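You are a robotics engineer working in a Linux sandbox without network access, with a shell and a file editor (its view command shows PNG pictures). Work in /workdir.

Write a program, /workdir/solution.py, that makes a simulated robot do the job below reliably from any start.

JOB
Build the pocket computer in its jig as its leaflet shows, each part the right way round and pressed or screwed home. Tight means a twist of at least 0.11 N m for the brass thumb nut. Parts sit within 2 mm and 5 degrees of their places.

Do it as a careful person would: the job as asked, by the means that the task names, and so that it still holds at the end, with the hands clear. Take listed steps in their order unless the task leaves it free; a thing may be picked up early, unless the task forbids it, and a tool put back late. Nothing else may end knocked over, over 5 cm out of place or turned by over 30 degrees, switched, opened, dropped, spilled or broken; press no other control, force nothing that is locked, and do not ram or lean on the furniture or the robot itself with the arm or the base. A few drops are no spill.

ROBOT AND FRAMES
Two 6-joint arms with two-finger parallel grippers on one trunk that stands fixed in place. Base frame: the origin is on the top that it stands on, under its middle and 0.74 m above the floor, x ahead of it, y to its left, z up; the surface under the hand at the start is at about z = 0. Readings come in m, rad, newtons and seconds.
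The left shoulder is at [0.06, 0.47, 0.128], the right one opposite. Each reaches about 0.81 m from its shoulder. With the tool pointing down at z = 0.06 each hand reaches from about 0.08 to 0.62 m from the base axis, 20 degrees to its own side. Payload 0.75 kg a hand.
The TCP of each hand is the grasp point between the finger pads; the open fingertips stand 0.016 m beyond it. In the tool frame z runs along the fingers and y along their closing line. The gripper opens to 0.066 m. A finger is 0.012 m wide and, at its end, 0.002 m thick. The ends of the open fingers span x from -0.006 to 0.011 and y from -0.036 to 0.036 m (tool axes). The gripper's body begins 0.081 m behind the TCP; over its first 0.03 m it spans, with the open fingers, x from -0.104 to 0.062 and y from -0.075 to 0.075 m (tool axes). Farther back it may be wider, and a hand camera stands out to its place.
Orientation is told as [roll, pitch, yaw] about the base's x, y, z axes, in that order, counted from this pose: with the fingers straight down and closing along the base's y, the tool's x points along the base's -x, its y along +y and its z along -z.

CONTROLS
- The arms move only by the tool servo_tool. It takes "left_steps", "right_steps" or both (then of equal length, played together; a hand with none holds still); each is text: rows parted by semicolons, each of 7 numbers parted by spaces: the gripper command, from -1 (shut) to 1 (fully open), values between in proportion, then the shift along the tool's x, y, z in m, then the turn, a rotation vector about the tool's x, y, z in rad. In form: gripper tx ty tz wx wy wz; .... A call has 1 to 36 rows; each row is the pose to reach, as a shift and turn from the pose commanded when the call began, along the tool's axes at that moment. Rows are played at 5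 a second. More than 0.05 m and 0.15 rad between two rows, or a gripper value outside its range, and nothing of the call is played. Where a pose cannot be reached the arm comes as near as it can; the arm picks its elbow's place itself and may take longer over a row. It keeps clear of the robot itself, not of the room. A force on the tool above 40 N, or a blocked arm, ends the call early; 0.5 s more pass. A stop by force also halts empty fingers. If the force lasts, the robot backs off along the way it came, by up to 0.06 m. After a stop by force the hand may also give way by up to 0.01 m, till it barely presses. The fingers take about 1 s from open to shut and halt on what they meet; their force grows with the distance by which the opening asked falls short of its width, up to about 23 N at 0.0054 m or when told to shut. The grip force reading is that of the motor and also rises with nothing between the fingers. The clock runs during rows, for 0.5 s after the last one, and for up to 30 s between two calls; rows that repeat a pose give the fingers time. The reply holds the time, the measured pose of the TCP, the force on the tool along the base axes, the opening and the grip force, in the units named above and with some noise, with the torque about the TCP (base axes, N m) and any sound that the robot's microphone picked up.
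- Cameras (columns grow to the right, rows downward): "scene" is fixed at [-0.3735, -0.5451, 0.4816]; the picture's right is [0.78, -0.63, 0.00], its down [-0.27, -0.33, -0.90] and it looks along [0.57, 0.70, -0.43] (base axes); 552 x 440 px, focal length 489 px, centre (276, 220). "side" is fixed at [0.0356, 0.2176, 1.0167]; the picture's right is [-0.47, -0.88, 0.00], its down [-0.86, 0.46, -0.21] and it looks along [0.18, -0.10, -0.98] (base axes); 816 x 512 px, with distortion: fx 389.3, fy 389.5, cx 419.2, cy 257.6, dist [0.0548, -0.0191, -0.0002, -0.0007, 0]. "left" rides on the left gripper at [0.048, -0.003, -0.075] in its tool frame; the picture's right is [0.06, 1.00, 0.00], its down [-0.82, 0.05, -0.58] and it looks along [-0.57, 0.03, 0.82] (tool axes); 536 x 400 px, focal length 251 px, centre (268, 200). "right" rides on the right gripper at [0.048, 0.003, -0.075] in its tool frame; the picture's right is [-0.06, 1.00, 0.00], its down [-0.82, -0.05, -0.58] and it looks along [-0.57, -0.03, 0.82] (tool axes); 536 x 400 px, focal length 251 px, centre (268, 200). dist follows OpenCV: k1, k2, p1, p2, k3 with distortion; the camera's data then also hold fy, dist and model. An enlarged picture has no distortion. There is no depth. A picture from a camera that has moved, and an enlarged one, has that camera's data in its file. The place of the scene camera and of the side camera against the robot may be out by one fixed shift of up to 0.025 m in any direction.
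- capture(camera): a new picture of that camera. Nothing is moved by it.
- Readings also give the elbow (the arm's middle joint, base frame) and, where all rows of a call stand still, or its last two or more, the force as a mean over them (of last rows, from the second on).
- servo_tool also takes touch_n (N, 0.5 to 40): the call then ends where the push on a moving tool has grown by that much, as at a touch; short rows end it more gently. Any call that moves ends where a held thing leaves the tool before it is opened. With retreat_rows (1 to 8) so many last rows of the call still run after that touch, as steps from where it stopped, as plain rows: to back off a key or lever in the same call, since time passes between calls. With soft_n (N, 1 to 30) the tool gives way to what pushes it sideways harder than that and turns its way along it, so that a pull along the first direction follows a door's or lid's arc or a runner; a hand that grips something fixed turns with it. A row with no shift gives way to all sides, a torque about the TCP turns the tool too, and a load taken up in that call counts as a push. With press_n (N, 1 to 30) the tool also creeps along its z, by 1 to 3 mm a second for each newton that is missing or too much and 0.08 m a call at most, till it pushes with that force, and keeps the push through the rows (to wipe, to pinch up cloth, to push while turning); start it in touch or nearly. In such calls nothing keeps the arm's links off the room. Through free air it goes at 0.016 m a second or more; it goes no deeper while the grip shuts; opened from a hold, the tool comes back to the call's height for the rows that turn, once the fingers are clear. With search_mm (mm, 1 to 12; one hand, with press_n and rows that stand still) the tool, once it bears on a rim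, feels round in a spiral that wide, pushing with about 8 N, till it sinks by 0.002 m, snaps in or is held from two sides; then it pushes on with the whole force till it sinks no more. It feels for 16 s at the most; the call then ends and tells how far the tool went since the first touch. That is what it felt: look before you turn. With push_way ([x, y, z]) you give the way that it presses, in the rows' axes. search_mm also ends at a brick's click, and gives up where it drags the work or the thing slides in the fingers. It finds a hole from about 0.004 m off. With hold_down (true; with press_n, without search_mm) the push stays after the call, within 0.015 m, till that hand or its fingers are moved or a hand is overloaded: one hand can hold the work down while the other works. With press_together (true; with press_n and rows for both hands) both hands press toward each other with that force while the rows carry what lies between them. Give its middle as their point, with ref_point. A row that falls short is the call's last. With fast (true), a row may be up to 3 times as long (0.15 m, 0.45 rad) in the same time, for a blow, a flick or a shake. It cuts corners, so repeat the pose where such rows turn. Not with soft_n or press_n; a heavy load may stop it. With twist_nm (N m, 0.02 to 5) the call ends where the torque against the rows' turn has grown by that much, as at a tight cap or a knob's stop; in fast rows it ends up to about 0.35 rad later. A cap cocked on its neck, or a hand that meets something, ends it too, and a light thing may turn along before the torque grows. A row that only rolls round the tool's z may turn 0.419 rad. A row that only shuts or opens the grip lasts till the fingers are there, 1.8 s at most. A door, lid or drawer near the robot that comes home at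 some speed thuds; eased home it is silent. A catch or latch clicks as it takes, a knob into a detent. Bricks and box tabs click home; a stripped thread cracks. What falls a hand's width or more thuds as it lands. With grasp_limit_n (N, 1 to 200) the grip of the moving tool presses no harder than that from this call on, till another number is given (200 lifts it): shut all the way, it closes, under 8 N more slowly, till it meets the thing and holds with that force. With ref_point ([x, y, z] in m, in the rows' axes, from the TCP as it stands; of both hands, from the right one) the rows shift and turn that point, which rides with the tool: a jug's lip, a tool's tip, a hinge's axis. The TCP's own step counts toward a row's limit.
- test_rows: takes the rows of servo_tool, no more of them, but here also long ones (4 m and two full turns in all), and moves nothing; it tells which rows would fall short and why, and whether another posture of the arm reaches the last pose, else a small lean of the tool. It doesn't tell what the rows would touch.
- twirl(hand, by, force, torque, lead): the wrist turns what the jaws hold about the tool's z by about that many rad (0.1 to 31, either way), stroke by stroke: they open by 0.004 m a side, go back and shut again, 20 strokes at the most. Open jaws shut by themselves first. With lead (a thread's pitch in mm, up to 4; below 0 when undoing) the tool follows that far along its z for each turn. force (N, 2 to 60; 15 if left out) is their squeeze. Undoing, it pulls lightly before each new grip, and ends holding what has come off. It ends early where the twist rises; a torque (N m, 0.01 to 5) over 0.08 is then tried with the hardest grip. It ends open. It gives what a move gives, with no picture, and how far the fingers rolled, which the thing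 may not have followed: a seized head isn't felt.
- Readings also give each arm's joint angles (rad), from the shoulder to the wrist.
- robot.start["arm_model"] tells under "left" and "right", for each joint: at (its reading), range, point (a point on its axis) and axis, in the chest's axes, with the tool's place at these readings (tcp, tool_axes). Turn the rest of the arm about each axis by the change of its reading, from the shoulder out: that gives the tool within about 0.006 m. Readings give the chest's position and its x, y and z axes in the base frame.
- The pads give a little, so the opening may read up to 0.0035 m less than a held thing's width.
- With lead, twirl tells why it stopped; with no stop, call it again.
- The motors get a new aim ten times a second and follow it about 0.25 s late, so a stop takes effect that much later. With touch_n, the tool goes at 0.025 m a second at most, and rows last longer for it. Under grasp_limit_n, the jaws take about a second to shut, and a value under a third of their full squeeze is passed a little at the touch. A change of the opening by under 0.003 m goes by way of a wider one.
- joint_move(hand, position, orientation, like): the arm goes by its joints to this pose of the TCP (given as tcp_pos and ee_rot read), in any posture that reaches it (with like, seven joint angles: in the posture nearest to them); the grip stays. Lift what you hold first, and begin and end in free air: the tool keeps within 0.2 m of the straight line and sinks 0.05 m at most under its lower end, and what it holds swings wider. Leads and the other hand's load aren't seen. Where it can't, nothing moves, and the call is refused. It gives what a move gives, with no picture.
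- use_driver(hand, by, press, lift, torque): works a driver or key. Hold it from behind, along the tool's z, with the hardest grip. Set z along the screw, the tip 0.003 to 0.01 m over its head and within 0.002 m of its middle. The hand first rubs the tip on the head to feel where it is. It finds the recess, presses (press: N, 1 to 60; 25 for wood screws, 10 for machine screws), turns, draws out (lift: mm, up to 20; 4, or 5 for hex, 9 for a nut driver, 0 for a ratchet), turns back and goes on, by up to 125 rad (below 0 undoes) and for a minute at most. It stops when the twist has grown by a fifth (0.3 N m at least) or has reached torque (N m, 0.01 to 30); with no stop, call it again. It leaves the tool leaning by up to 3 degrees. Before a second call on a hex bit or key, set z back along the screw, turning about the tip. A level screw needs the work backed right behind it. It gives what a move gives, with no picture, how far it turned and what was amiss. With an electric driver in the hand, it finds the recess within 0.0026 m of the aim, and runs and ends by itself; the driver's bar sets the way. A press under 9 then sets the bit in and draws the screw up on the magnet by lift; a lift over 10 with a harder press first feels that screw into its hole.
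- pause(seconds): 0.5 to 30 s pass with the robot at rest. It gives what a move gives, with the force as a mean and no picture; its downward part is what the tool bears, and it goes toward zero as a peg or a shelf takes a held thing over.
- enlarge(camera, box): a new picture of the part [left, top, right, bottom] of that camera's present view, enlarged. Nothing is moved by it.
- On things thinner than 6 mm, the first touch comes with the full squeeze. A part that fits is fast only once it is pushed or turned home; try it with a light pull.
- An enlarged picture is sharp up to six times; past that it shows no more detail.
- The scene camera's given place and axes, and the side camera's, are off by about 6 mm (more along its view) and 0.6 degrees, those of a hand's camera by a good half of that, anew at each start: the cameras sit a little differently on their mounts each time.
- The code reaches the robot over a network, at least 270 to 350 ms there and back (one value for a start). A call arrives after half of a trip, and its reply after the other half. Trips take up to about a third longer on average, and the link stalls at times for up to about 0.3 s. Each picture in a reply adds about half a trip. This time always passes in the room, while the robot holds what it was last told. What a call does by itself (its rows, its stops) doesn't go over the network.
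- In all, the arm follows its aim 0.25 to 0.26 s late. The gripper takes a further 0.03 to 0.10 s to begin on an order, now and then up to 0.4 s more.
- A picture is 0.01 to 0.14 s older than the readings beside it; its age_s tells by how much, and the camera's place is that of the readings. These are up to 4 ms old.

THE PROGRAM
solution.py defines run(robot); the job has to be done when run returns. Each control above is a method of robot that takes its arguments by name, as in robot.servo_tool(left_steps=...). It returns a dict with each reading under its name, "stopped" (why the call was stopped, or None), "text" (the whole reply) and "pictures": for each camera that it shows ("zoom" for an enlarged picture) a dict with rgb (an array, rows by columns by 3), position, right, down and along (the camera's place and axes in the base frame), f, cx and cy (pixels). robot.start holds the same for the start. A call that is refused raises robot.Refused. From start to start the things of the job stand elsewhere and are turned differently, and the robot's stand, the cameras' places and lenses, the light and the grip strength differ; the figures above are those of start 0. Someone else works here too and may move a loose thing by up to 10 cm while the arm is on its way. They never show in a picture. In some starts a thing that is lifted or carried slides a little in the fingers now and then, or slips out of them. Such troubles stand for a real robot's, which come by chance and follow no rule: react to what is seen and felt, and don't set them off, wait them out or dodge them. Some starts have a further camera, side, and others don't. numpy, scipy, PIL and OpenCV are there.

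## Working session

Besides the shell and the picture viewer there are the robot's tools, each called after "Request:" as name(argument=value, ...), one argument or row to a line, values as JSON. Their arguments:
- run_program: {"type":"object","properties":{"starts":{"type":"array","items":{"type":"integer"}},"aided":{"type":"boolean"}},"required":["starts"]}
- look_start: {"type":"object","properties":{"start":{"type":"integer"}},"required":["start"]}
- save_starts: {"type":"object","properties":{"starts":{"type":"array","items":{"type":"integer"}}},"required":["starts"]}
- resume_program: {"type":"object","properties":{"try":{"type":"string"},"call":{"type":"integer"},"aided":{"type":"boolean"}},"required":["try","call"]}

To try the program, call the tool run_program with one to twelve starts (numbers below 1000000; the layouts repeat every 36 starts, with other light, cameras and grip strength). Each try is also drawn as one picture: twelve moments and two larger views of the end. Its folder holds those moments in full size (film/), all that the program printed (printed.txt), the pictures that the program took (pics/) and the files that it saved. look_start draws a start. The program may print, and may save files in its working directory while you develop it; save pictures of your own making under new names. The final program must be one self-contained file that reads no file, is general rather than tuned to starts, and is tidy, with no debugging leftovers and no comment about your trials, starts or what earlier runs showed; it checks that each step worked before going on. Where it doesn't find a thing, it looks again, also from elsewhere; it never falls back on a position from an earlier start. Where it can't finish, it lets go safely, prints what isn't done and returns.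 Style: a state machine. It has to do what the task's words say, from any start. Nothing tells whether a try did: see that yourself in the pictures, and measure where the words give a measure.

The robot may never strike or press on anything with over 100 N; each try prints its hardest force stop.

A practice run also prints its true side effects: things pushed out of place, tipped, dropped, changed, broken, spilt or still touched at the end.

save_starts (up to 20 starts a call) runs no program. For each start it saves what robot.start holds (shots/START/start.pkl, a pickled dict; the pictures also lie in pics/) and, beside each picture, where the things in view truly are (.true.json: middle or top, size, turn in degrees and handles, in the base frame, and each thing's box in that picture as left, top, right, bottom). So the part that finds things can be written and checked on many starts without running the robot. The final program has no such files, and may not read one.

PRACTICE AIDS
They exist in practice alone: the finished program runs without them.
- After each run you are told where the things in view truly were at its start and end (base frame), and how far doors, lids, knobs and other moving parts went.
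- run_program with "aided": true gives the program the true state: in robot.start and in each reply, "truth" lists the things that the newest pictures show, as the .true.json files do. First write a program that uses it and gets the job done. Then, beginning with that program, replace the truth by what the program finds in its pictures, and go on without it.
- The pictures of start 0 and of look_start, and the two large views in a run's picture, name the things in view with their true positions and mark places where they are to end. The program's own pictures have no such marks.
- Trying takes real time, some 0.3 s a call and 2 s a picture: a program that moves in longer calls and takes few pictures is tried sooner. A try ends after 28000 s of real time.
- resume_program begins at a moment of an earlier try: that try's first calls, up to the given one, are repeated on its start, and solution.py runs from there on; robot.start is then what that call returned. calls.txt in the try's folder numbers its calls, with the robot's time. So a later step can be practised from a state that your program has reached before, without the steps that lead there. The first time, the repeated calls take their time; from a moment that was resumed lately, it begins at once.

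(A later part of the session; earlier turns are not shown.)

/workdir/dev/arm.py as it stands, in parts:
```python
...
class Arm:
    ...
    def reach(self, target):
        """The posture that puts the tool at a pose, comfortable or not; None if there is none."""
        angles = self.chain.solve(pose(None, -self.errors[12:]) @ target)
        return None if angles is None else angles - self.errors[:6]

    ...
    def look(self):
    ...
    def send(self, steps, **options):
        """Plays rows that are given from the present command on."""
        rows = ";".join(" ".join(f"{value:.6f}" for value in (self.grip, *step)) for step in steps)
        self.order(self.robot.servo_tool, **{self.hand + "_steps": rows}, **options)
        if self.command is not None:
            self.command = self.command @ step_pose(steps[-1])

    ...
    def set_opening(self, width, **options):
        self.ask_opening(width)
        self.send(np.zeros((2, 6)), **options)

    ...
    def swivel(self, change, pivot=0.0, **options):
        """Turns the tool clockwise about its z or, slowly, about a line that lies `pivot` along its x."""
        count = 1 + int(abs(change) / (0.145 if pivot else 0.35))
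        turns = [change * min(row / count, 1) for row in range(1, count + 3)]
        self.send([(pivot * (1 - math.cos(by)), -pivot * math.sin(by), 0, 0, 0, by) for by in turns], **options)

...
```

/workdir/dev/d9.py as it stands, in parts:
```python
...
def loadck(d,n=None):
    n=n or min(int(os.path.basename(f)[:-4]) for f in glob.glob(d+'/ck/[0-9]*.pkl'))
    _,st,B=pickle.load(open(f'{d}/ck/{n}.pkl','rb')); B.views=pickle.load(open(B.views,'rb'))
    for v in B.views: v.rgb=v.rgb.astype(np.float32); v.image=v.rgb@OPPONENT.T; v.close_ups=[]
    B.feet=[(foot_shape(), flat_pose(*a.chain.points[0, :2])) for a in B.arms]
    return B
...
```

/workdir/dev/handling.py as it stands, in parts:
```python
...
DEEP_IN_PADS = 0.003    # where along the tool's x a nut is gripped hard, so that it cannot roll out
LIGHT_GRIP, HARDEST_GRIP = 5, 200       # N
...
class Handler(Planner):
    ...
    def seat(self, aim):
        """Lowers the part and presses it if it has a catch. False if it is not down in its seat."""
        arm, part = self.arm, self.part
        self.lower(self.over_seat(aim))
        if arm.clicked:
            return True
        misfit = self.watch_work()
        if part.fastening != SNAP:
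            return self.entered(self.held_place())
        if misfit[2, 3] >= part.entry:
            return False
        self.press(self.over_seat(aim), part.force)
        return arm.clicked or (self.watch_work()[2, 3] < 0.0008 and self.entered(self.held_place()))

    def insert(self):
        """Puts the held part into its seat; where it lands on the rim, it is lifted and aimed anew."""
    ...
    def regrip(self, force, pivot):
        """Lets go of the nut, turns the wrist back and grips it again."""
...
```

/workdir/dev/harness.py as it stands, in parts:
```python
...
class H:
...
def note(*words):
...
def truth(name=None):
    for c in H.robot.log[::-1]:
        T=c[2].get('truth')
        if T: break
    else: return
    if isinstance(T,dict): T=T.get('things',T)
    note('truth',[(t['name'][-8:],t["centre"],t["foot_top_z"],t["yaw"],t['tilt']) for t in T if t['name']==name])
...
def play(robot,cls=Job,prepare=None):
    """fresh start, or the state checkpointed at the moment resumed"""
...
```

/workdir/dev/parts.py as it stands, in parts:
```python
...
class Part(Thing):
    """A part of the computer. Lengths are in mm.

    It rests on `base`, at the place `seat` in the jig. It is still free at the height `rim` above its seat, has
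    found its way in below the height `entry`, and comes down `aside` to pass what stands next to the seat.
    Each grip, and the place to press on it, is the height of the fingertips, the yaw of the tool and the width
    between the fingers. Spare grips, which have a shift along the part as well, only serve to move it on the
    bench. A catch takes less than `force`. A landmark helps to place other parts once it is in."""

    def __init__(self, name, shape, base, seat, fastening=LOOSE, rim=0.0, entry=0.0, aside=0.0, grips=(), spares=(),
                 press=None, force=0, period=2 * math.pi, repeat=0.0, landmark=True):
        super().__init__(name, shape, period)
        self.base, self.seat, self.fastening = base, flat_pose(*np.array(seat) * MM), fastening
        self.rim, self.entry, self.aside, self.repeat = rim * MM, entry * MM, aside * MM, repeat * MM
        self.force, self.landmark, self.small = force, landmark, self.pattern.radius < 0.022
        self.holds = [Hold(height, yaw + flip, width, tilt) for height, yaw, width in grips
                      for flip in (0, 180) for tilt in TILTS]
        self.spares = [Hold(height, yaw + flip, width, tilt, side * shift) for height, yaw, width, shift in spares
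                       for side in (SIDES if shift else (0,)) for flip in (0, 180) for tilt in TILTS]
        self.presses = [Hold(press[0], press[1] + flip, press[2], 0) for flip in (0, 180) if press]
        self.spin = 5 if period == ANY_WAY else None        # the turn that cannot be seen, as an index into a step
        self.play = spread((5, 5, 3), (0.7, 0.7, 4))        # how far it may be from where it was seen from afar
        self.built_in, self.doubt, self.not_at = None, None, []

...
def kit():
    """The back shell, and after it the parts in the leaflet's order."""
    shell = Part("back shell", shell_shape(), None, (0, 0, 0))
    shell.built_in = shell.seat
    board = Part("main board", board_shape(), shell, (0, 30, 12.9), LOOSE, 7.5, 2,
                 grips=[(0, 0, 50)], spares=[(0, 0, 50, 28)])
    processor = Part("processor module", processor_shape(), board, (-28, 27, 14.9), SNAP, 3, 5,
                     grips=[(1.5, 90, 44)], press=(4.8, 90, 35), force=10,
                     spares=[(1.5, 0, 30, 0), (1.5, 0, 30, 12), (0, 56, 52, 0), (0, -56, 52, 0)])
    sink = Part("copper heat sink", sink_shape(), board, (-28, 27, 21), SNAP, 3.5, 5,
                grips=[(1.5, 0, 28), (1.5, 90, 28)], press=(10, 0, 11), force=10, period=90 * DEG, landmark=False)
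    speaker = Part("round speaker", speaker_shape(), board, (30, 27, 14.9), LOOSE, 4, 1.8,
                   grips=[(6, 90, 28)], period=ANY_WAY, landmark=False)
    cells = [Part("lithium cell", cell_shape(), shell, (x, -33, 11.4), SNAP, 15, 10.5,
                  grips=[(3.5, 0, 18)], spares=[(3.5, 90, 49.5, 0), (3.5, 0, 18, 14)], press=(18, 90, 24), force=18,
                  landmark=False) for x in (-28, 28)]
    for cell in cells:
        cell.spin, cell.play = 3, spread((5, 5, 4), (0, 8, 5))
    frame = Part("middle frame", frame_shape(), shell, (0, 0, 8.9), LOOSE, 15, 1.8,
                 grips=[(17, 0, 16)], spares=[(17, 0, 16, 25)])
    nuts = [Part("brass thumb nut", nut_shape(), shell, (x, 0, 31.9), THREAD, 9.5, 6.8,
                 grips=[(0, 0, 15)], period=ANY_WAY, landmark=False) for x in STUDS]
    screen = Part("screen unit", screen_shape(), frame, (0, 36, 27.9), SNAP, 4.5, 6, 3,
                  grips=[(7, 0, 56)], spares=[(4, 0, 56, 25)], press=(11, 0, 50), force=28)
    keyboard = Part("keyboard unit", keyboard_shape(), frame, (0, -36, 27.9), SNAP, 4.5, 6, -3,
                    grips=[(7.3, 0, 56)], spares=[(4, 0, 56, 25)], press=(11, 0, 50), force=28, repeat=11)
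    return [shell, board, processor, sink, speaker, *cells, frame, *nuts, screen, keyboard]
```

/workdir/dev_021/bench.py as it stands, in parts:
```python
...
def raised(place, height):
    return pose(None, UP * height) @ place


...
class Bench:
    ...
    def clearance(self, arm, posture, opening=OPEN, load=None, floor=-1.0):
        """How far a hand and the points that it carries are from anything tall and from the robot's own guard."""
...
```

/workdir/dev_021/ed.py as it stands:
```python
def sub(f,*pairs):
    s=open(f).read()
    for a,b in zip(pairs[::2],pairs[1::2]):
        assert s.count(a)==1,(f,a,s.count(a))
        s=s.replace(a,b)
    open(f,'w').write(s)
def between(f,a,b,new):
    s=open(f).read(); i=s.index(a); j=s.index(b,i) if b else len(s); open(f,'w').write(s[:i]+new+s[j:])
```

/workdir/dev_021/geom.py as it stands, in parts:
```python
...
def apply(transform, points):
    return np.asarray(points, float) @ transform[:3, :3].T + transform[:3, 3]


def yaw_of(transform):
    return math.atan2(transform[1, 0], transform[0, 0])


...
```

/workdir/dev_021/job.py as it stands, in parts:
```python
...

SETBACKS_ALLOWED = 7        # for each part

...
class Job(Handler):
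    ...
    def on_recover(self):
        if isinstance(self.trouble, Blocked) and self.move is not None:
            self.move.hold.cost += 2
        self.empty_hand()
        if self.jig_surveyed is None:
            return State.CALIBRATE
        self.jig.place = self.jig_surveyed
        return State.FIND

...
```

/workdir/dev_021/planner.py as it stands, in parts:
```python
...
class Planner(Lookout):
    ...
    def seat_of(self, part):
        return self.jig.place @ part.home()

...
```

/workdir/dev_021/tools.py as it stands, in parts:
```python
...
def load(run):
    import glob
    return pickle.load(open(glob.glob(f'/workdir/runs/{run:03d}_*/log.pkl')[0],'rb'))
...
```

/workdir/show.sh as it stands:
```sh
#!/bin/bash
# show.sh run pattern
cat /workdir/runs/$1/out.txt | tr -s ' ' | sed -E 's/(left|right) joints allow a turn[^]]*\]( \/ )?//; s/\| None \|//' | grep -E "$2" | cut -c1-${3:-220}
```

```bash
cd /workdir; sed -n '/def shell_shape/,/^def board_shape/p;/def jig_shape/,/^def /p' dev/models.py; grep -n "^def \|^class \|^[A-Z_]* =" dev/models.py dev/vision.py dev/solids.py dev/finder.py dev/geom.py | cut -c1-170
```

```text
def jig_shape():
    solids = [box(0, 0, 176, 154, 0, 5, "jig", 5)]
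    for a in SIDES:
        solids += [box(99 * a, 0, 22, 24, 0, 3.8, "jig"), disc(100 * a, 0, 8.6, 3.8, 6.4, "metal", plain=True)]
    for a, b in QUADRANTS:
        solids += [box(78.6 * a, 59.6 * b, 6, 22, 5, 7.9, "jig"), box(67.6 * a, 67.6 * b, 16, 6, 5, 7.9, "jig")]
    return Shape(solids)


def rack_shape():
def shell_shape():
    """The back shell as it lies in the jig."""
    solids = [box(0, 0, 150, 128, 5, 8.9, "green", 2.5), box(0, -33, 116, 25, 8.9, 10.9, "black")]
    solids += [box(x, -33, 11.2, 14.4, 10.9, 11, "red") for x in (-8.5, 47.5)]
    for a in SIDES:
        solids += [disc(50 * a, 48, 8, 8.9, 12.9, "green"), disc(50 * a, 12, 8, 8.9, 12.9, "green"),
                   disc(50 * a, 48, 3.6, 12.9, 20, "jig", plain=True)]
    for a, b in QUADRANTS:
        solids += [box(x * a, -33 + 11.15 * b, 5.8, 2.8, 10.9, 20.3, "black") for x in (10, 46)]
    for x in (-56, 0, 56):
        solids += [box(x, -33, 5, 13, 10.9, 23, "black", plain=True), box(x, -33, 1.9, 12.3, 23, 26.1, "metal")]
    for x in STUDS:
        solids += [disc(x, 0, 6, 8.9, 25, "green", plain=True), disc(x, 0, 5.1, 25, 39, "metal"),
                   Solid([(x + a, b, 39) for a, b in circle(5.1)], [(x + a, b, 41) for a, b in circle(3.1)], "metal")]
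    return Shape(solids)


def board_shape():
dev/models.py:6:SIDES = (-1, 1)
dev/models.py:7:QUADRANTS = ((1, 1), (-1, 1), (-1, -1), (1, -1))
dev/models.py:8:STUDS = (-62, 48)
dev/models.py:11:def jig_shape():
dev/models.py:20:def rack_shape():
dev/models.py:27:def shell_shape():
dev/models.py:44:def board_shape():
dev/models.py:56:def processor_shape():
dev/models.py:62:def sink_shape():
dev/models.py:67:def speaker_shape():
dev/models.py:71:def cell_shape():
dev/models.py:75:def frame_shape():
dev/models.py:82:def nut_shape():
dev/models.py:87:def screen_shape():
dev/models.py:92:def keyboard_shape():
dev/models.py:105:def leaflet_shape():
dev/models.py:111:def foot_shape():
dev/models.py:116:def finger_shape(opening):
dev/vision.py:5:OPPONENT = np.array([[0.333, 0.333, 0.333], [0.8, -0.8, 0.0], [0.4, 0.4, -0.8]], np.float32)
dev/vision.py:8:def sample(image, points):
dev/vision.py:15:def table_colour(rgb):
dev/vision.py:23:class View:
dev/vision.py:43:class Outline:
dev/vision.py:108:class Fit:
dev/vision.py:116:def search(view, shape, place, covariance, others):
dev/vision.py:147:def refine(views, shape, start, prior, covariance, others):
dev/vision.py:171:def fit(views, shape, prior, covariance, others=()):
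dev/solids.py:5:COLOURS = {
dev/solids.py:14:class Solid:
dev/solids.py:39:def prism(outline, z0, z1, colour, plain=False):
dev/solids.py:43:def box(x, y, length, width, z0, z1, colour, radius=0.0, plain=False):
dev/solids.py:51:def circle(diameter):
dev/solids.py:56:def disc(x, y, diameter, z0, z1, colour, plain=False):
dev/solids.py:60:def rod(x0, x1, z, diameter, colour):
dev/solids.py:64:class Shape:
dev/solids.py:86:def rays_towards(corners, rays, among):
dev/solids.py:97:def cast(bodies, rays):
dev/finder.py:6:def shades(rgb):
dev/finder.py:12:def resemblance(shade, material, shadow=0.15):
dev/finder.py:24:class Pattern:
dev/finder.py:77:def hidden_pixels(view, bodies):
dev/finder.py:84:def likeness(view, shape, place, others):
dev/finder.py:104:def facing(view, shape, place, others):
dev/geom.py:10:MM = 1e-3
dev/geom.py:11:DEG = math.pi / 180
dev/geom.py:12:UP = np.array([0.0, 0.0, 1.0])
dev/geom.py:13:TOOL_DOWN = np.diag([-1.0, 1.0, -1.0])
dev/geom.py:18:def turn(vector):
dev/geom.py:22:def turn_vector(rotation):
dev/geom.py:26:def pose(rotation=None, position=(0, 0, 0)):
dev/geom.py:34:def flat_pose(x, y, z=0.0, yaw=0.0):
dev/geom.py:38:def step_pose(step):
dev/geom.py:43:def pose_step(transform):
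dev/geom.py:47:def offset(target, place):
dev/geom.py:52:def apply(transform, points):
dev/geom.py:56:def yaw_of(transform):
dev/geom.py:60:def wrap(angle):
dev/geom.py:64:def adjoint(transform):
dev/geom.py:72:def spread(shift_mm, turn_deg):
```

```bash
cd /workdir; grep -c SETBACK runs/025_*/out.txt; ./show.sh 025_start68 '^#(8[0-9]|9[0-9]|1[0-7][0-9]) ' 190 | grep -v -E '^#[0-9]* (held|jig|push|discover)' | head -90
```

```text
runs/025_start0/out.txt:0
runs/025_start12/out.txt:0
runs/025_start16/out.txt:1
runs/025_start25/out.txt:2
runs/025_start28/out.txt:3
runs/025_start32/out.txt:3
runs/025_start33/out.txt:4
runs/025_start34/out.txt:2
runs/025_start6/out.txt:9
runs/025_start68/out.txt:6
#86 misfit [ 0.2 -0.17 -0.01 -0.25 -0.14 -0.11] 
#86 truth [('in board', [0.275, 0.0, 0.018], [0.013, 0.022], -90.0, 0)] 
#90 STATE State.PRESS main board 
#90 STATE State.INSPECT main board 
#91 INSPECT main board [0.86 s0.93 n408 l0.80 v0.99 f1.0] [ 0.07 -0.42 0.04 0.16 -0.02 -0.1 ] 0 o030
#91 truth [('in board', [0.275, 0.0, 0.018], [0.013, 0.022], -90.0, 0)] 
#91 STATE State.NEXT_PART main board 
#91 STATE State.PLAN processor module 
#93 plan right 30 9.98 True [ 96.4 -359.93 -0.34] [120. 56. 0.] 
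#93 STATE State.TAKE processor module 
#95 follow processor module [0.89 s0.90 n80 l0.88 v0.83 f1.0] [-0.2 0.72 -0.15 0.01 0.02 0.34] o031
#96 SETBACK the right arm fell short of a pose 
#96 STATE State.RECOVER processor module 
#96 truth [('r module', [0.099, -0.36, 0.004], [0.0, 0.008], 122.0, 0)] 
#100 SETBACK a move of the right arm was refused: it found no way there; nothing moved 
#100 STATE State.RECOVER processor module 
#100 truth [('r module', [0.099, -0.36, 0.004], [0.0, 0.008], 122.0, 0)] 
#104 SETBACK a move of the right arm was refused: it found no way there; nothing moved 
#104 STATE State.RECOVER processor module 
#104 truth [('r module', [0.099, -0.36, 0.004], [0.0, 0.008], 122.0, 0)] 
#110 STATE State.FIND processor module 
#115 STATE State.PLAN processor module 
#117 plan right 30 11.67 True [ 96.69 -360.11 -1.3 ] [120. 56. 0.] 
#117 STATE State.TAKE processor module 
#119 follow processor module [0.87 s0.86 n81 l0.88 v0.83 f1.0] [-0.1 0.87 -0.13 -0. 0.03 -0.23] o033
#120 SETBACK the right arm fell short of a pose 
#120 STATE State.RECOVER processor module 
#120 truth [('r module', [0.099, -0.36, 0.004], [0.0, 0.008], 122.0, 0)] 
#126 STATE State.FIND processor module 
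#128 STATE State.PLAN processor module 
#130 plan right 30 12.08 True [ 96.75 -359.21 -3.04] [120. 56. 0.] 
#130 STATE State.TAKE processor module 
#132 follow processor module [0.88 s0.88 n80 l0.89 v0.83 f1.0] [-0.8 1.37 -0.14 0. 0.02 0.4 ] o035
#133 SETBACK the right arm fell short of a pose 
#133 STATE State.RECOVER processor module 
#133 truth [('r module', [0.099, -0.36, 0.004], [0.0, 0.008], 122.0, 0)] 
#139 STATE State.FIND processor module 
#144 STATE State.PLAN processor module 
#146 plan right 30 12.77 True [ 96.75 -360.03 -1.29] [120. 56. 0.] 
#146 STATE State.TAKE processor module 
#148 follow processor module [0.90 s0.90 n79 l0.89 v0.83 f1.0] [ 0.03 1.24 -0.16 0.01 0.02 -0.21] o037
#149 SETBACK the right arm fell short of a pose 
#149 STATE State.RECOVER processor module 
#149 truth [('r module', [0.099, -0.36, 0.004], [0.0, 0.008], 122.0, 0)] 
#155 STATE State.FIND processor module 
#157 STATE State.PLAN processor module 
#159 plan right 20 13.32 True [ 96.32 -359.58 -2.4 ] [132. 32. 0.] 
#159 STATE State.TAKE processor module 
#161 follow processor module [0.88 s0.83 n94 l0.93 v0.82 f1.0] [-0.33 0.75 -0.23 0.06 0.01 0.04] o039
#163 follow processor module [0.89 s0.84 n130 l0.94 v0.79 f1.0] [-0.14 0.2 -0.53 0.98 0.58 -0.13] o040
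#167 felt 0.57 1.80 
#168 follow processor module [0.84 s0.76 n145 l0.93 v0.80 f1.0] [ 0.01 0.05 -0.14 0.08 0.05 -0.12] o041
#168 take miss [ 0.54 0.26 -0.16 0.2 0.21 0.04] 
#169 closed 51.80 
#170 gripped processor module [0.85 s0.80 n123 l0.91 v0.81 f1.0] [ 0.1 0.17 -0.48 3.94 0.46 0.58] o042
#170 STATE State.RELAY processor module 
```

```bash
cd /workdir; ./show.sh 025_start32 '^#(1[2-9][0-9]) ' 190 | grep -v -E '^#[0-9]* (held|jig|push|discover)' | head -60; python - <<'E'
import pickle
L=pickle.load(open('/workdir/runs/025_start68/log.pkl','rb'))
for n in (96,97,98,99,100,120,133,149):
    c=L[n]; print(n,c[0],str(c[1])[-150:]); print('   ',[l for l in c[2].get('text','').split('\n') if l and not l.startswith(('left_','time_s','chest','right_m','right_g','right_el','right_f','right_me'))])
E
```

```text
#137 STATE State.PLAN processor module 
#139 plan right 30 9.17 True [ 97.01 -359.4 -0.94] [120. 56. 0.] 
#139 STATE State.TAKE processor module 
#141 follow processor module [0.77 s0.76 n80 l0.78 v0.85 f1.0] [-0.43 0.66 -0.1 0.02 -0.06 -0.76] o039
#142 SETBACK the right arm fell short of a pose 
#142 STATE State.RECOVER processor module 
#142 truth [('r module', [0.099, -0.36, 0.004], [0.0, 0.008], 122.0, 0)] 
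#148 STATE State.FIND processor module 
#150 STATE State.PLAN processor module 
#152 plan right 30 10.36 True [ 96.87 -359.54 -1.97] [120. 56. 0.] 
#152 STATE State.TAKE processor module 
#154 follow processor module [0.84 s0.88 n81 l0.81 v0.85 f1.0] [-0.39 0.71 -0.08 0.01 -0.04 0.75] o041
#155 SETBACK the right arm fell short of a pose 
#155 STATE State.RECOVER processor module 
#155 truth [('r module', [0.099, -0.36, 0.004], [0.0, 0.008], 122.0, 0)] 
#161 STATE State.FIND processor module 
#166 STATE State.PLAN processor module 
#168 plan right 30 10.88 True [ 96.83 -359.86 -0.88] [120. 56. 0.] 
#168 STATE State.TAKE processor module 
#170 follow processor module [0.76 s0.75 n81 l0.76 v0.85 f1.0] [-0.14 0.28 -0.09 0.02 -0.04 0.18] o043
#172 follow processor module [0.60 s0.55 n117 l0.67 v0.85 f1.0] [ 0.26 -0.08 -0.18 0.17 0.09 -0.34] o044
#178 felt 0.68 3.01 
#179 follow processor module [0.61 s0.56 n133 l0.66 v0.85 f1.0] [-0.5 -0.23 0. -0.01 0.07 -0.04] o045
#179 take miss [-1.48 0.14 -0.72 -0.21 0.31 -0.09] 
#180 closed 51.80 
#181 gripped processor module [0.53 s0.44 n144 l0.64 v0.85 f1.0] [ 0.15 0.05 -0.29 1.03 -0.79 0.62] o046
#181 STATE State.RELAY processor module 
#195 STATE State.PLAN processor module 
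#195 plan left 0 0.00 False [124.08 53.67 0.32] [270.65 27.3 14.9 ] 
#198 base main board [0.00 s0.95 n301 l0.00 v0.00 f0.0] [ 0.05 -0.07 -0. 0. 0. -0. ] o050
#198 STATE State.TAKE processor module 
96 servo_tool 099;0.878788 -0.020803 -0.001693 0.050132 0.007651 0.020565 -0.011099;0.878788 -0.023402 -0.001577 0.045918 0.003918 0.002249 -0.002467', 'tag': None}
    ['right_tcp_pos: [0.0989, -0.3493, 0.0513]', 'right_ee_rot: [0.037, 0.508, 1.206]', 'right_joint angles: [1.203, -0.169, 0.0, 2.508, 0.037, 1.314, -0.012]', "right hand out of reach, approached as far as the arm can: row 2 (row 2: the arm would meet the robot's body; short by 0.008 m and 0.0 rad)", "right joints allow a turn about the tool's z of: [0.0, -0.175]"]
97 pause {'seconds': 0.5, 'tag': None}
    ['right_tcp_pos: [0.0988, -0.3495, 0.051]', 'right_ee_rot: [0.037, 0.51, 1.206]', 'right_joint angles: [1.203, -0.169, 0.0, 2.508, 0.037, 1.312, -0.012]']
98 servo_tool _steps': '1.000000 0.000000 0.000000 0.000000 0.000000 0.000000 0.000000;1.000000 0.000000 0.000000 0.000000 0.000000 0.000000 0.000000', 'tag': None}
    ['right_tcp_pos: [0.099, -0.35, 0.0508]', 'right_ee_rot: [0.036, 0.511, 1.206]', 'right_joint angles: [1.203, -0.168, 0.0, 2.51, 0.037, 1.312, -0.012]', "right joints allow a turn about the tool's z of: [0.0, -0.175]"]
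99 servo_tool 00000;1.000000 0.008055 -0.000034 -0.013824 0.000000 0.000000 0.000000;1.000000 0.008055 -0.000034 -0.013824 0.000000 0.000000 0.000000', 'tag': None}
    ['right_tcp_pos: [0.0984, -0.3512, 0.0516]', 'right_ee_rot: [0.037, 0.518, 1.206]', 'right_joint angles: [1.203, -0.168, 0.0, 2.51, 0.037, 1.319, -0.012]', "right hand out of reach, approached as far as the arm can: row 1 (row 1: the arm would meet the robot's body; short by 0.005 m and 0.0 rad)", "right joints allow a turn about the tool's z of: [0.0, -0.175]"]
100 joint_move 'like': [1.20198386434866, -0.16912141072055864, 0.0, 2.5098038238749623, 0.03608369314937382, 1.320090362753265, -0.013373532361617979], 'tag': None}
    []
120 servo_tool 704;0.878788 -0.020889 -0.001804 0.049274 -0.004915 0.018391 0.005704;0.878788 -0.023465 -0.001644 0.045174 -0.000951 0.000976 0.005985', 'tag': None}
    ['right_tcp_pos: [0.0985, -0.3491, 0.0634]', 'right_ee_rot: [0.04, 0.513, 1.215]', 'right_joint angles: [1.206, -0.202, 0.0, 2.487, 0.037, 1.37, -0.016]', "right hand out of reach, approached as far as the arm can: row 2 (row 2: the arm would meet the robot's body; short by 0.02 m and 0.0 rad)", "right joints allow a turn about the tool's z of: [0.0, -0.175]"]
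133 servo_tool 863;0.878788 -0.020163 -0.001923 0.048770 0.007528 0.019707 -0.010863;0.878788 -0.022634 -0.001767 0.044814 0.004267 0.002800 -0.003120', 'tag': None}
    ['right_tcp_pos: [0.0984, -0.3494, 0.0717]', 'right_ee_rot: [0.04, 0.504, 1.207]', 'right_joint angles: [1.204, -0.234, 0.0, 2.478, 0.038, 1.401, -0.01]', "right hand out of reach, approached as far as the arm can: row 1 (row 1: the arm would meet the robot's body; short by 0.008 m and 0.017 rad)", "right joints allow a turn about the tool's z of: [0.0, -0.175]"]
149 servo_tool 194;0.878788 -0.021448 -0.001361 0.048612 -0.004175 0.016190 0.006194;0.878788 -0.023829 -0.001273 0.044844 -0.000795 0.000310 0.007261', 'tag': None}
    ['right_tcp_pos: [0.0987, -0.3495, 0.0716]', 'right_ee_rot: [0.042, 0.501, 1.225]', 'right_joint angles: [1.208, -0.236, 0.0, 2.478, 0.035, 1.401, -0.023]', "right hand out of reach, approached as far as the arm can: row 1 (row 1: the arm would meet the robot's body; short by 0.009 m and 0.0 rad)", "right joints allow a turn about the tool's z of: [0.0, -0.175]"]
```

```bash
cd /workdir/dev; cat d9.py | head -20; cat > e8.py <<'E'
from d9 import *
B=loadck('/workdir/runs/025_start68',91); p=B.part; a=B.arms[1]
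for h in p.spares:
    if h.width>.05 and h.tilt in(10,20,30) and round(yaw_of(h.tool)/DEG)==124:
        o=[]
        for z in (0,.015,.03,.045,.06,.075):
            T=raised(p.place@h.tool,z); q=a.reach(T); foot=a.chain.points[1]*(1,1,0)
            g=norm(apply(T,GUARD_SPHERES[:,:3])-foot-.034*UP,axis=1)-GUARD_SPHERES[:,3]
            o.append((round(B.clearance(a,q,h.opening)*1e3,1),(g*1e3).round(0).tolist(),q[2].round(2)))
        print(h.tilt,*o,sep='\n   ')
print(a.chain.limits,a.errors)
E
python e8.py; grep -l -i "guard\|test_rows" *.py old/*.py
```

```text
from tools import *
from harness import *
import seeing; log=[]; seeing.note=lambda *a: log.append(a)
def loadck(d,n=None):
    n=n or min(int(os.path.basename(f)[:-4]) for f in glob.glob(d+'/ck/[0-9]*.pkl'))
    _,st,B=pickle.load(open(f'{d}/ck/{n}.pkl','rb')); B.views=pickle.load(open(B.views,'rb'))
    for v in B.views: v.rgb=v.rgb.astype(np.float32); v.image=v.rgb@OPPONENT.T; v.close_ups=[]
    B.feet=[(foot_shape(), flat_pose(*a.chain.points[0, :2])) for a in B.arms]
    return B
if __name__=='__main__':
  for d in sorted(sum([glob.glob('/workdir/runs/'+g) for g in sys.argv[1:]],[])):
    B=loadck(d); old=[p.place for p in B.parts]; B.shell,*B.parts=kit(); B.rebuild(); log.clear(); B.take_stock()
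    sc={}
    for l in log: sc.setdefault(l[1].split()[-1],[]).append(round(l[2].score,2))
    print(os.path.basename(d),[('-' if p.place is None else round(min(norm(p.place[:2,3]-o[:2,3]) for o in old if o is not None)/MM)) for p in B.parts],sc['speaker'],sc['nut'],sc['module'],flush=True)
10
   (np.float64(-11.2), [-11.0, -4.0, 83.0, 4.0], np.float64(2.74))
   (np.float64(-7.8), [-8.0, -1.0, 88.0, 14.0], np.float64(2.72))
   (np.float64(-2.9), [-3.0, 3.0, 94.0, 25.0], np.float64(2.69))
   (np.float64(2.7), [3.0, 9.0, 101.0, 36.0], np.float64(2.66))
   (np.float64(7.5), [11.0, 17.0, 108.0, 47.0], np.float64(2.62))
   (np.float64(14.3), [19.0, 25.0, 117.0, 59.0], np.float64(2.58))
20
   (np.float64(-3.5), [-3.0, 3.0, 93.0, 20.0], np.float64(2.65))
   (np.float64(-0.5), [-0.0, 6.0, 97.0, 29.0], np.float64(2.63))
   (np.float64(3.9), [4.0, 10.0, 101.0, 38.0], np.float64(2.6))
   (np.float64(9.6), [10.0, 15.0, 107.0, 48.0], np.float64(2.58))
   (np.float64(16.6), [17.0, 22.0, 113.0, 59.0], np.float64(2.55))
   (np.float64(24.6), [24.0, 30.0, 121.0, 69.0], np.float64(2.51))
30
   (np.float64(3.5), [4.0, 10.0, 101.0, 35.0], np.float64(2.55))
   (np.float64(5.3), [6.0, 12.0, 104.0, 42.0], np.float64(2.54))
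   (np.float64(5.3), [10.0, 16.0, 107.0, 50.0], np.float64(2.52))
   (np.float64(14.9), [15.0, 21.0, 111.0, 59.0], np.float64(2.5))
   (np.float64(21.3), [21.0, 27.0, 117.0, 68.0], np.float64(2.47))
   (np.float64(28.7), [29.0, 34.0, 123.0, 78.0], np.float64(2.45))
[[-3.05  3.05]
 [-1.82  1.22]
 [ 0.03  3.11]
 [-3.05  3.05]
 [-1.83  2.2 ]
 [-3.05  3.05]] [ 0.   -0.    0.   -0.01  0.02  0.05  0.   -0.   -0.    0.    0.01  0.    0.    0.   -0.  ]
bench.py
e8.py
```

```bash
cd /workdir; grep -H SETBACK runs/025_start{16,25,28,33,34}/out.txt | cut -c1-120; ./show.sh 025_start33 '^#(7[6-9][0-9]|8[0-9][0-9]) ' 190 | grep -v -E '^#[0-9]* (held|jig|discover)' | head -120
```

```text
runs/025_start16/out.txt:#580 SETBACK stopped in row 3 (right hand): the held thing left the tool; the commanded pose is
runs/025_start25/out.txt:#118 SETBACK the copper heat sink is not where it was 
runs/025_start25/out.txt:#309 SETBACK stopped in row 4 (left hand): the held thing left the tool; the commanded pose is 
runs/025_start28/out.txt:#160 SETBACK the processor module has tipped in the fingers 
runs/025_start28/out.txt:#294 SETBACK the lithium cell has tipped in the fingers 
runs/025_start28/out.txt:#776 SETBACK stopped in row 7 (left hand): the held thing left the tool; the commanded pose is 
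runs/025_start33/out.txt:#126 SETBACK the copper heat sink is not where it was 
runs/025_start33/out.txt:#287 SETBACK stopped in row 16 (left hand): the held thing left the tool; the commanded pose is
runs/025_start33/out.txt:#769 SETBACK stopped in row 14 (right hand): the held thing left the tool; the commanded pose i
runs/025_start33/out.txt:#833 SETBACK the catch of the keyboard unit does not shut 
runs/025_start34/out.txt:#110 SETBACK the processor module is not where it was 
runs/025_start34/out.txt:#740 SETBACK stopped in row 4 (left hand): the held thing left the tool; the commanded pose is 
#760 follow keyboard unit [0.97 s0.97 n1030 l0.98 v0.67 f1.0] [ 0.23 0.01 0.2 -0.02 -0. -0. ] o277
#760 take miss [ 2.23 0.45 1.84 -0.11 0.43 0.55] 
#762 follow keyboard unit [0.97 s0.96 n1015 l0.98 v0.62 f1.0] [ 0.04 -0.02 0.01 0.01 -0.01 -0. ] o278
#762 take miss [-0.93 0.03 -2.08 0.1 -0.82 -0.07] 
#764 follow keyboard unit [0.97 s0.96 n1060 l0.98 v0.62 f1.0] [-0.13 0.31 0.36 0.04 -0.03 0.01] o279
#764 take miss [-0.53 0.12 0.81 0.07 -0.41 -0.07] 
#765 closed 54.70 
#766 gripped keyboard unit [0.96 s0.95 n1049 l0.98 v0.63 f1.0] [ 0.47 -0.06 0.06 -0.01 -0.08 0.01] o280
#766 STATE State.INSERT keyboard unit 
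#769 SETBACK stopped in row 14 (right hand): the held thing left the tool; the commanded pose is now the measured one 
#769 STATE State.RECOVER keyboard unit 
#769 truth [('ard unit', [0.297, -0.137, 0.01], [0.0, 0.02], -22.0, 3)] 
#775 STATE State.FIND keyboard unit 
#777 STATE State.PLAN keyboard unit 
#777 plan right 0 0.00 False [ 298.36 -135.22 3.43] [209.35 0.7 27.9 ] 
#779 base middle frame [0.00 s0.95 n438 l0.00 v0.00 f0.0] [ 0.01 0.04 -0. 0. 0. 0.03] o284
#779 STATE State.TAKE keyboard unit 
#781 follow keyboard unit [0.87 s0.83 n391 l0.91 v0.70 f1.0] [-9.83 -0.47 1.29 0.11 -1.12 0.34] o285
#783 follow keyboard unit [0.94 s0.94 n772 l0.94 v0.66 f1.0] [-0.98 0.13 3.75 0.06 1.48 -0.31] o286
#785 follow keyboard unit [0.92 s0.91 n1050 l0.93 v0.64 f1.0] [ 0.08 -0.23 3.68 -0.25 0.27 -0.06] o287
#785 take miss [ 1.17 1.76 0.05 -0.41 -0.23 -0.11] 
#786 closed 54.70 
#787 gripped keyboard unit [0.94 s0.93 n1003 l0.94 v0.64 f1.0] [ 0.03 1.76 0.53 0.44 -0.1 -0.44] o288
#787 STATE State.INSERT keyboard unit 
#791 misfit [ 1.81 -3.51 33.23 0.05 -0.23 0.18] 
#791 truth [('ard unit', [0.206, -0.013, 0.067], [0.061, 0.074], -89.0, 0)] 
#793 misfit [ 1.4 -3.01 8.43 -0.32 -0.15 -0.47] 
#793 truth [('ard unit', [0.206, -0.013, 0.042], [0.036, 0.049], -90.0, 0)] 
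#795 misfit [-0.31 -0.23 8.72 0.36 0.2 0. ] 
#795 truth [('ard unit', [0.209, -0.011, 0.043], [0.036, 0.05], -90.0, 0)] 
#796 push 4 [ 0.2 -1.32 -5.64 -0.33 0. -0.07] F[0. 2. 2.] Mz -0.05 w54.7 
#797 push 4 [-0.46 -0.68 -2.36 0.17 -0.27 -0.17] F[-1. -2. 1.] Mz -0.08 w54.7 
#798 push 4 [ 0.12 -0.87 -0.63 -0.1 -0.28 0.06] F[-2. -5. 4.] Mz 0.18 w54.7 
#799 push 4 [ 0.12 -0.87 -0.63 -0.1 -0.28 0.06] F[-1. -4. 5.] Mz 0.01 w54.7 
#800 push 7 [ 0.12 -0.87 -0.63 -0.1 -0.28 0.06] F[-1. -2. 8.] Mz -0.04 w54.7 
#801 misfit [ 0.64 0.17 0.35 0.04 0.02 -0.01] 
#801 truth [('ard unit', [0.209, -0.012, 0.035], [0.028, 0.041], -90.0, 0)] 
#802 push 7 [ 0.12 -0.82 -0.12 -0.01 0.09 -0. ] F[-0. -1. 9.] Mz -0.06 w54.7 
#803 push 10 [ 0.12 -0.82 -0.12 -0.01 0.09 -0. ] F[ 0. 2. 12.] Mz -0.03 w54.7 
#804 push 14 [ 0.12 -0.72 -0.02 -0.01 0.09 -0. ] F[-0. -0. 15.] Mz 0.11 w54.7 
#805 push 18 [-0.08 -0.51 0.78 -0.02 0.09 0. ] F[ 0. 2. 18.] Mz -0.1 w54.7 
#806 push 18 [-0.08 -0.51 0.98 -0.02 0.09 0. ] F[ 0. 3. 19.] Mz -0.08 w54.7 
#807 push 23 [ 0.22 -0.19 2.18 -0.02 0.09 -0.11] F[ 1. 1. 22.] Mz -0.11 w54.7 
#808 push 23 [ 0.22 -0.2 2.29 -0.14 0.09 -0.11] F[ 2. 5. 25.] Mz -0.1 w54.7 
#809 push 28 [ 0.22 -0.2 2.29 -0.13 0.08 0.01] F[ 1. 3. 27.] Mz 0.11 w54.7 
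#810 misfit [ 0.67 0.28 -0.08 0.09 -0.13 0.11] 
#810 truth [('ard unit', [0.209, -0.012, 0.034], [0.028, 0.041], -89.0, 0)] 
#814 STATE State.PRESS keyboard unit 
#816 hover miss [ -2.45 0.97 -37.59 -0.31 -0.2 -0.1 ] 
#818 hover miss [-1.31 0.27 -2.5 0.02 0.11 -0.06] 
#820 hover miss [-0.24 -0.71 -0.7 0.4 0.35 -0.23] 
#821 push 4 [ 0.11 0.18 -5.9 0.13 0.15 -0.11] F[1. 0. 3.] Mz 0.01 w49.7 
#822 push 4 [-1.85 -0.64 -1.2 0.43 -0.71 0. ] F[-2. -5. 1.] Mz 0.09 w49.7 
#823 push 4 [-1.56 -0.34 -0.6 0.32 -0.66 0.01] F[-3. -8. 6.] Mz -0.04 w49.4 
#824 push 7 [-1.46 -0.22 -0.42 0.31 -0.54 0.01] F[-0. -2. 11.] Mz -0.05 w49.4 
#825 push 7 [-1.35 -0.22 -0.32 0.31 -0.54 0.01] F[-1. -2. 12.] Mz -0.02 w49.4 
#826 push 10 [-1.25 -0.12 -0.32 0.31 -0.54 0.01] F[-2. -7. 13.] Mz -0.07 w49.4 
#827 push 14 [-1.15 -0.02 -0.22 0.31 -0.54 0.01] F[-1. -2. 17.] Mz -0.05 w49.4 
#828 push 18 [-1.16 0.07 -0.21 0.2 -0.54 0.01] F[-2. -6. 19.] Mz -0.04 w49.4 
#829 push 23 [-1.16 0.18 -0.21 0.2 -0.54 0.01] F[-0. -1. 25.] Mz -0.02 w49.4 
#830 push 28 [-0.97 0.28 -0.01 0.15 -0.49 0.12] F[ 1. 3. 32.] Mz -0.04 w49.4 
#833 SETBACK the catch of the keyboard unit does not shut 
#833 STATE State.RECOVER keyboard unit 
#833 truth [('ard unit', [0.21, -0.011, 0.035], [0.028, 0.041], -90.0, 0)] 
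#837 STATE State.FIND keyboard unit 
#839 STATE State.PLAN keyboard unit 
#839 plan left 0 1.00 False [210.52 -10.93 27.89] [209.4 0.67 27.9 ] 
#842 base middle frame [0.00 s0.73 n495 l0.00 v0.00 f0.0] [-0.02 0.01 0. 0. -0. 0.05] o305
#842 STATE State.TAKE keyboard unit 
#844 follow keyboard unit [0.98 s0.99 n537 l0.98 v0.73 f1.0] [-1.21 -0.07 0.12 0.28 -0.44 0.08] o306
#846 follow keyboard unit [0.97 s0.97 n768 l0.97 v0.68 f1.0] [-0.58 -0.06 -0.01 0.04 -0.01 -0.02] o307
#848 follow keyboard unit [0.98 s0.98 n1003 l0.97 v0.59 f1.0] [ 0.15 -0.02 0.02 0.23 0.09 0.02] o308
#848 take miss [ 0.71 -0.39 3. 0.15 -0.19 -0.04] 
#850 follow keyboard unit [0.97 s0.98 n988 l0.97 v0.57 f1.0] [-0.14 0.04 -0.13 0.05 0.02 0.01] o309
#850 take miss [-0.47 0.44 0.68 -0.16 -1.03 -0. ] 
#851 closed 54.70 
#852 gripped keyboard unit [0.96 s0.96 n987 l0.97 v0.59 f1.0] [ 0.81 0.55 0.05 -0.03 -0.24 0.12] o310
#852 STATE State.INSERT keyboard unit 
#856 misfit [-2. -3. 31.19 0.23 0.01 0.09] 
#856 truth [('ard unit', [0.206, 0.002, 0.066], [0.059, 0.073], -90.0, 0)] 
#858 misfit [-1.22 -2.85 8.37 0.15 -0.08 0.11] 
#858 truth [('ard unit', [0.206, 0.001, 0.043], [0.036, 0.05], -90.0, 0)] 
#860 misfit [-2.77 -1.72 7.86 -0.12 0.23 0.12] 
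#860 truth [('ard unit', [0.207, 0.002, 0.043], [0.035, 0.05], -90.0, 1)] 
#862 misfit [ 0.89 0.83 7.98 0.44 -0.72 0.1 ] 
#862 truth [('ard unit', [0.21, -0.001, 0.043], [0.036, 0.05], -90.0, 0)] 
#864 misfit [ 0.27 0.72 7.67 0.45 -0.63 0.05] 
#864 truth [('ard unit', [0.21, -0.001, 0.042], [0.035, 0.049], -90.0, 0)] 
#865 push 4 [-0.03 0.35 -2.68 -0.03 0.32 0.07] F[-2. 8. -1.] Mz 0.15 w54.7 
#866 HEARD snap 
#866 push 4 [-0.37 0.77 0.44 -0.15 0.43 0.17] F[-2. 6. 3.] Mz 0.0 w54.7 
#870 STATE State.PRESS keyboard unit 
#870 STATE State.INSPECT keyboard unit 
#871 INSPECT keyboard unit [0.98 s0.98 n718 l0.98 v0.66 f1.0] [-0.6 0.28 -0.48 0.37 -0.23 0.02] 0 o323
#871 truth [('ard unit', [0.209, 0.001, 0.034], [0.028, 0.041], -90.0, 0)] 
#871 STATE State.NEXT_PART keyboard unit 
#871 STATE State.FINISH None 
#872 END cpu 113.09 
```

```bash
cd /workdir/dev; python - <<'E'
from ed import *
sub('parts.py','''found its way in below the height `entry`, and comes down `aside` to pass what stands next to the seat.
''','''found its way in below the height `entry`, and comes down `aside` to pass what stands next to the seat. Below
    the height `snug` its catch may have a hold on it, so that lifting it would take the work along.
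''','''rim=0.0, entry=0.0, aside=0.0, grips=(), spares=(),
                 press=None,''','''rim=0.0, entry=0.0, aside=0.0, snug=0.8, grips=(),
                 spares=(), press=None,''',
'''        self.rim, self.entry, self.aside, self.repeat = rim * MM, entry * MM, aside * MM, repeat * MM
''','''        self.rim, self.entry, self.aside, self.snug, self.repeat = np.array([rim, entry, aside, snug, repeat]) * MM
''','''SNAP, 15, 10.5,
''','''SNAP, 15, 10.5, snug=9,
''')
sub('handling.py','self.watch_work()[2, 3] < 0.0008 and','self.watch_work()[2, 3] < part.snug and')
sub('job.py','self.move.hold.cost += 2','self.move.hold.cost += 10','SETBACKS_ALLOWED = 7 ','SETBACKS_ALLOWED = 9 ')
E
cat > sol_exp2.py <<'E'
import sys; sys.path.insert(0,'/workdir/dev')
from harness import *
class X(Job):
    def watch_work(self):
        r=super().watch_work(); truth(self.part.name); return r
    def follow_through(self):
        r=super().follow_through(); self.arm.look(); return r
    def nut(self,tag):
        self.arm.look(); T=H.robot.log[-1][2].get('truth') or []
        if isinstance(T,dict): T=T.get('things',T)
        p=self.seat_of(self.part)[:2,3]
        note('PROBE',tag,[t['yaw'] for t in T if 'nut' in t['name'] and norm(np.array(t['centre'][:2])-p)<.02],[(t['centre'],t['tilt']) for t in T if 'frame' in t['name']],self.arm)
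    def probe(self,kind):
        a=self.arm; self.regrip(HARDEST_GRIP,DEEP_IN_PADS); q=a.posture[5]; p=DEEP_IN_PADS; why=''
        try:
            if kind=='slow': a.swivel(1.0,p,twist_nm=0.11)
            else: a.send([(p*(1-math.cos(by)),-p*math.sin(by),0,0,0,by) for by in (.44,.88,.88)],fast=True)
        except Setback as e: why=str(e)[30:60]
        self.nut(f'{kind} turned {abs(q-a.posture[5])/DEG:.0f} {why}')
        if why: a.set_opening(self.move.hold.opening)
    def tighten(self):
        r=super().tighten(); self.nut('standard')
        if r:
            for kind in ('slow','slow','fast','fast')[::1 if self.part is self.parts[7] else -1]: self.probe(kind)
        return r
    def inspect(self):
        try: super().inspect()
        finally: truth(self.part.name)
    def on_recover(self):
        if self.part: truth(self.part.name)
        return super().on_recover()
def run(robot): play(robot,X)
E
cp sol_exp2.py ../solution.py; python -c "
import job; k=job.kit(); print([(p.name,p.snug,p.entry) for p in k])"; sed -n 22,40p parts.py
```

```text
[('back shell', np.float64(0.0008), np.float64(0.0)), ('main board', np.float64(0.0008), np.float64(0.002)), ('processor module', np.float64(0.0008), np.float64(0.005)), ('copper heat sink', np.float64(0.0008), np.float64(0.005)), ('round speaker', np.float64(0.0008), np.float64(0.0018000000000000002)), ('lithium cell', np.float64(0.009000000000000001), np.float64(0.0105)), ('lithium cell', np.float64(0.009000000000000001), np.float64(0.0105)), ('middle frame', np.float64(0.0008), np.float64(0.0018000000000000002)), ('brass thumb nut', np.float64(0.0008), np.float64(0.0068)), ('brass thumb nut', np.float64(0.0008), np.float64(0.0068)), ('screen unit', np.float64(0.0008), np.float64(0.006)), ('keyboard unit', np.float64(0.0008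), np.float64(0.006))]
class Part(Thing):
    """A part of the computer. Lengths are in mm.

    It rests on `base`, at the place `seat` in the jig. It is still free at the height `rim` above its seat, has
    found its way in below the height `entry`, and comes down `aside` to pass what stands next to the seat. Below
    the height `snug` its catch may have a hold on it, so that lifting it would take the work along.
    Each grip, and the place to press on it, is the height of the fingertips, the yaw of the tool and the width
    between the fingers. Spare grips, which have a shift along the part as well, only serve to move it on the
    bench. A catch takes less than `force`. A landmark helps to place other parts once it is in."""

    def __init__(self, name, shape, base, seat, fastening=LOOSE, rim=0.0, entry=0.0, aside=0.0, snug=0.8, grips=(),
                 spares=(), press=None, force=0, period=2 * math.pi, repeat=0.0, landmark=True):
        super().__init__(name, shape, period)
        self.base, self.seat, self.fastening = base, flat_pose(*np.array(seat) * MM), fastening
        self.rim, self.entry, self.aside, self.snug, self.repeat = np.array([rim, entry, aside, snug, repeat]) * MM
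        self.force, self.landmark, self.small = force, landmark, self.pattern.radius < 0.022
        self.holds = [Hold(height, yaw + flip, width, tilt) for height, yaw, width in grips
                      for flip in (0, 180) for tilt in TILTS]
        self.spares = [Hold(height, yaw + flip, width, tilt, side * shift) for height, yaw, width, shift in spares
```

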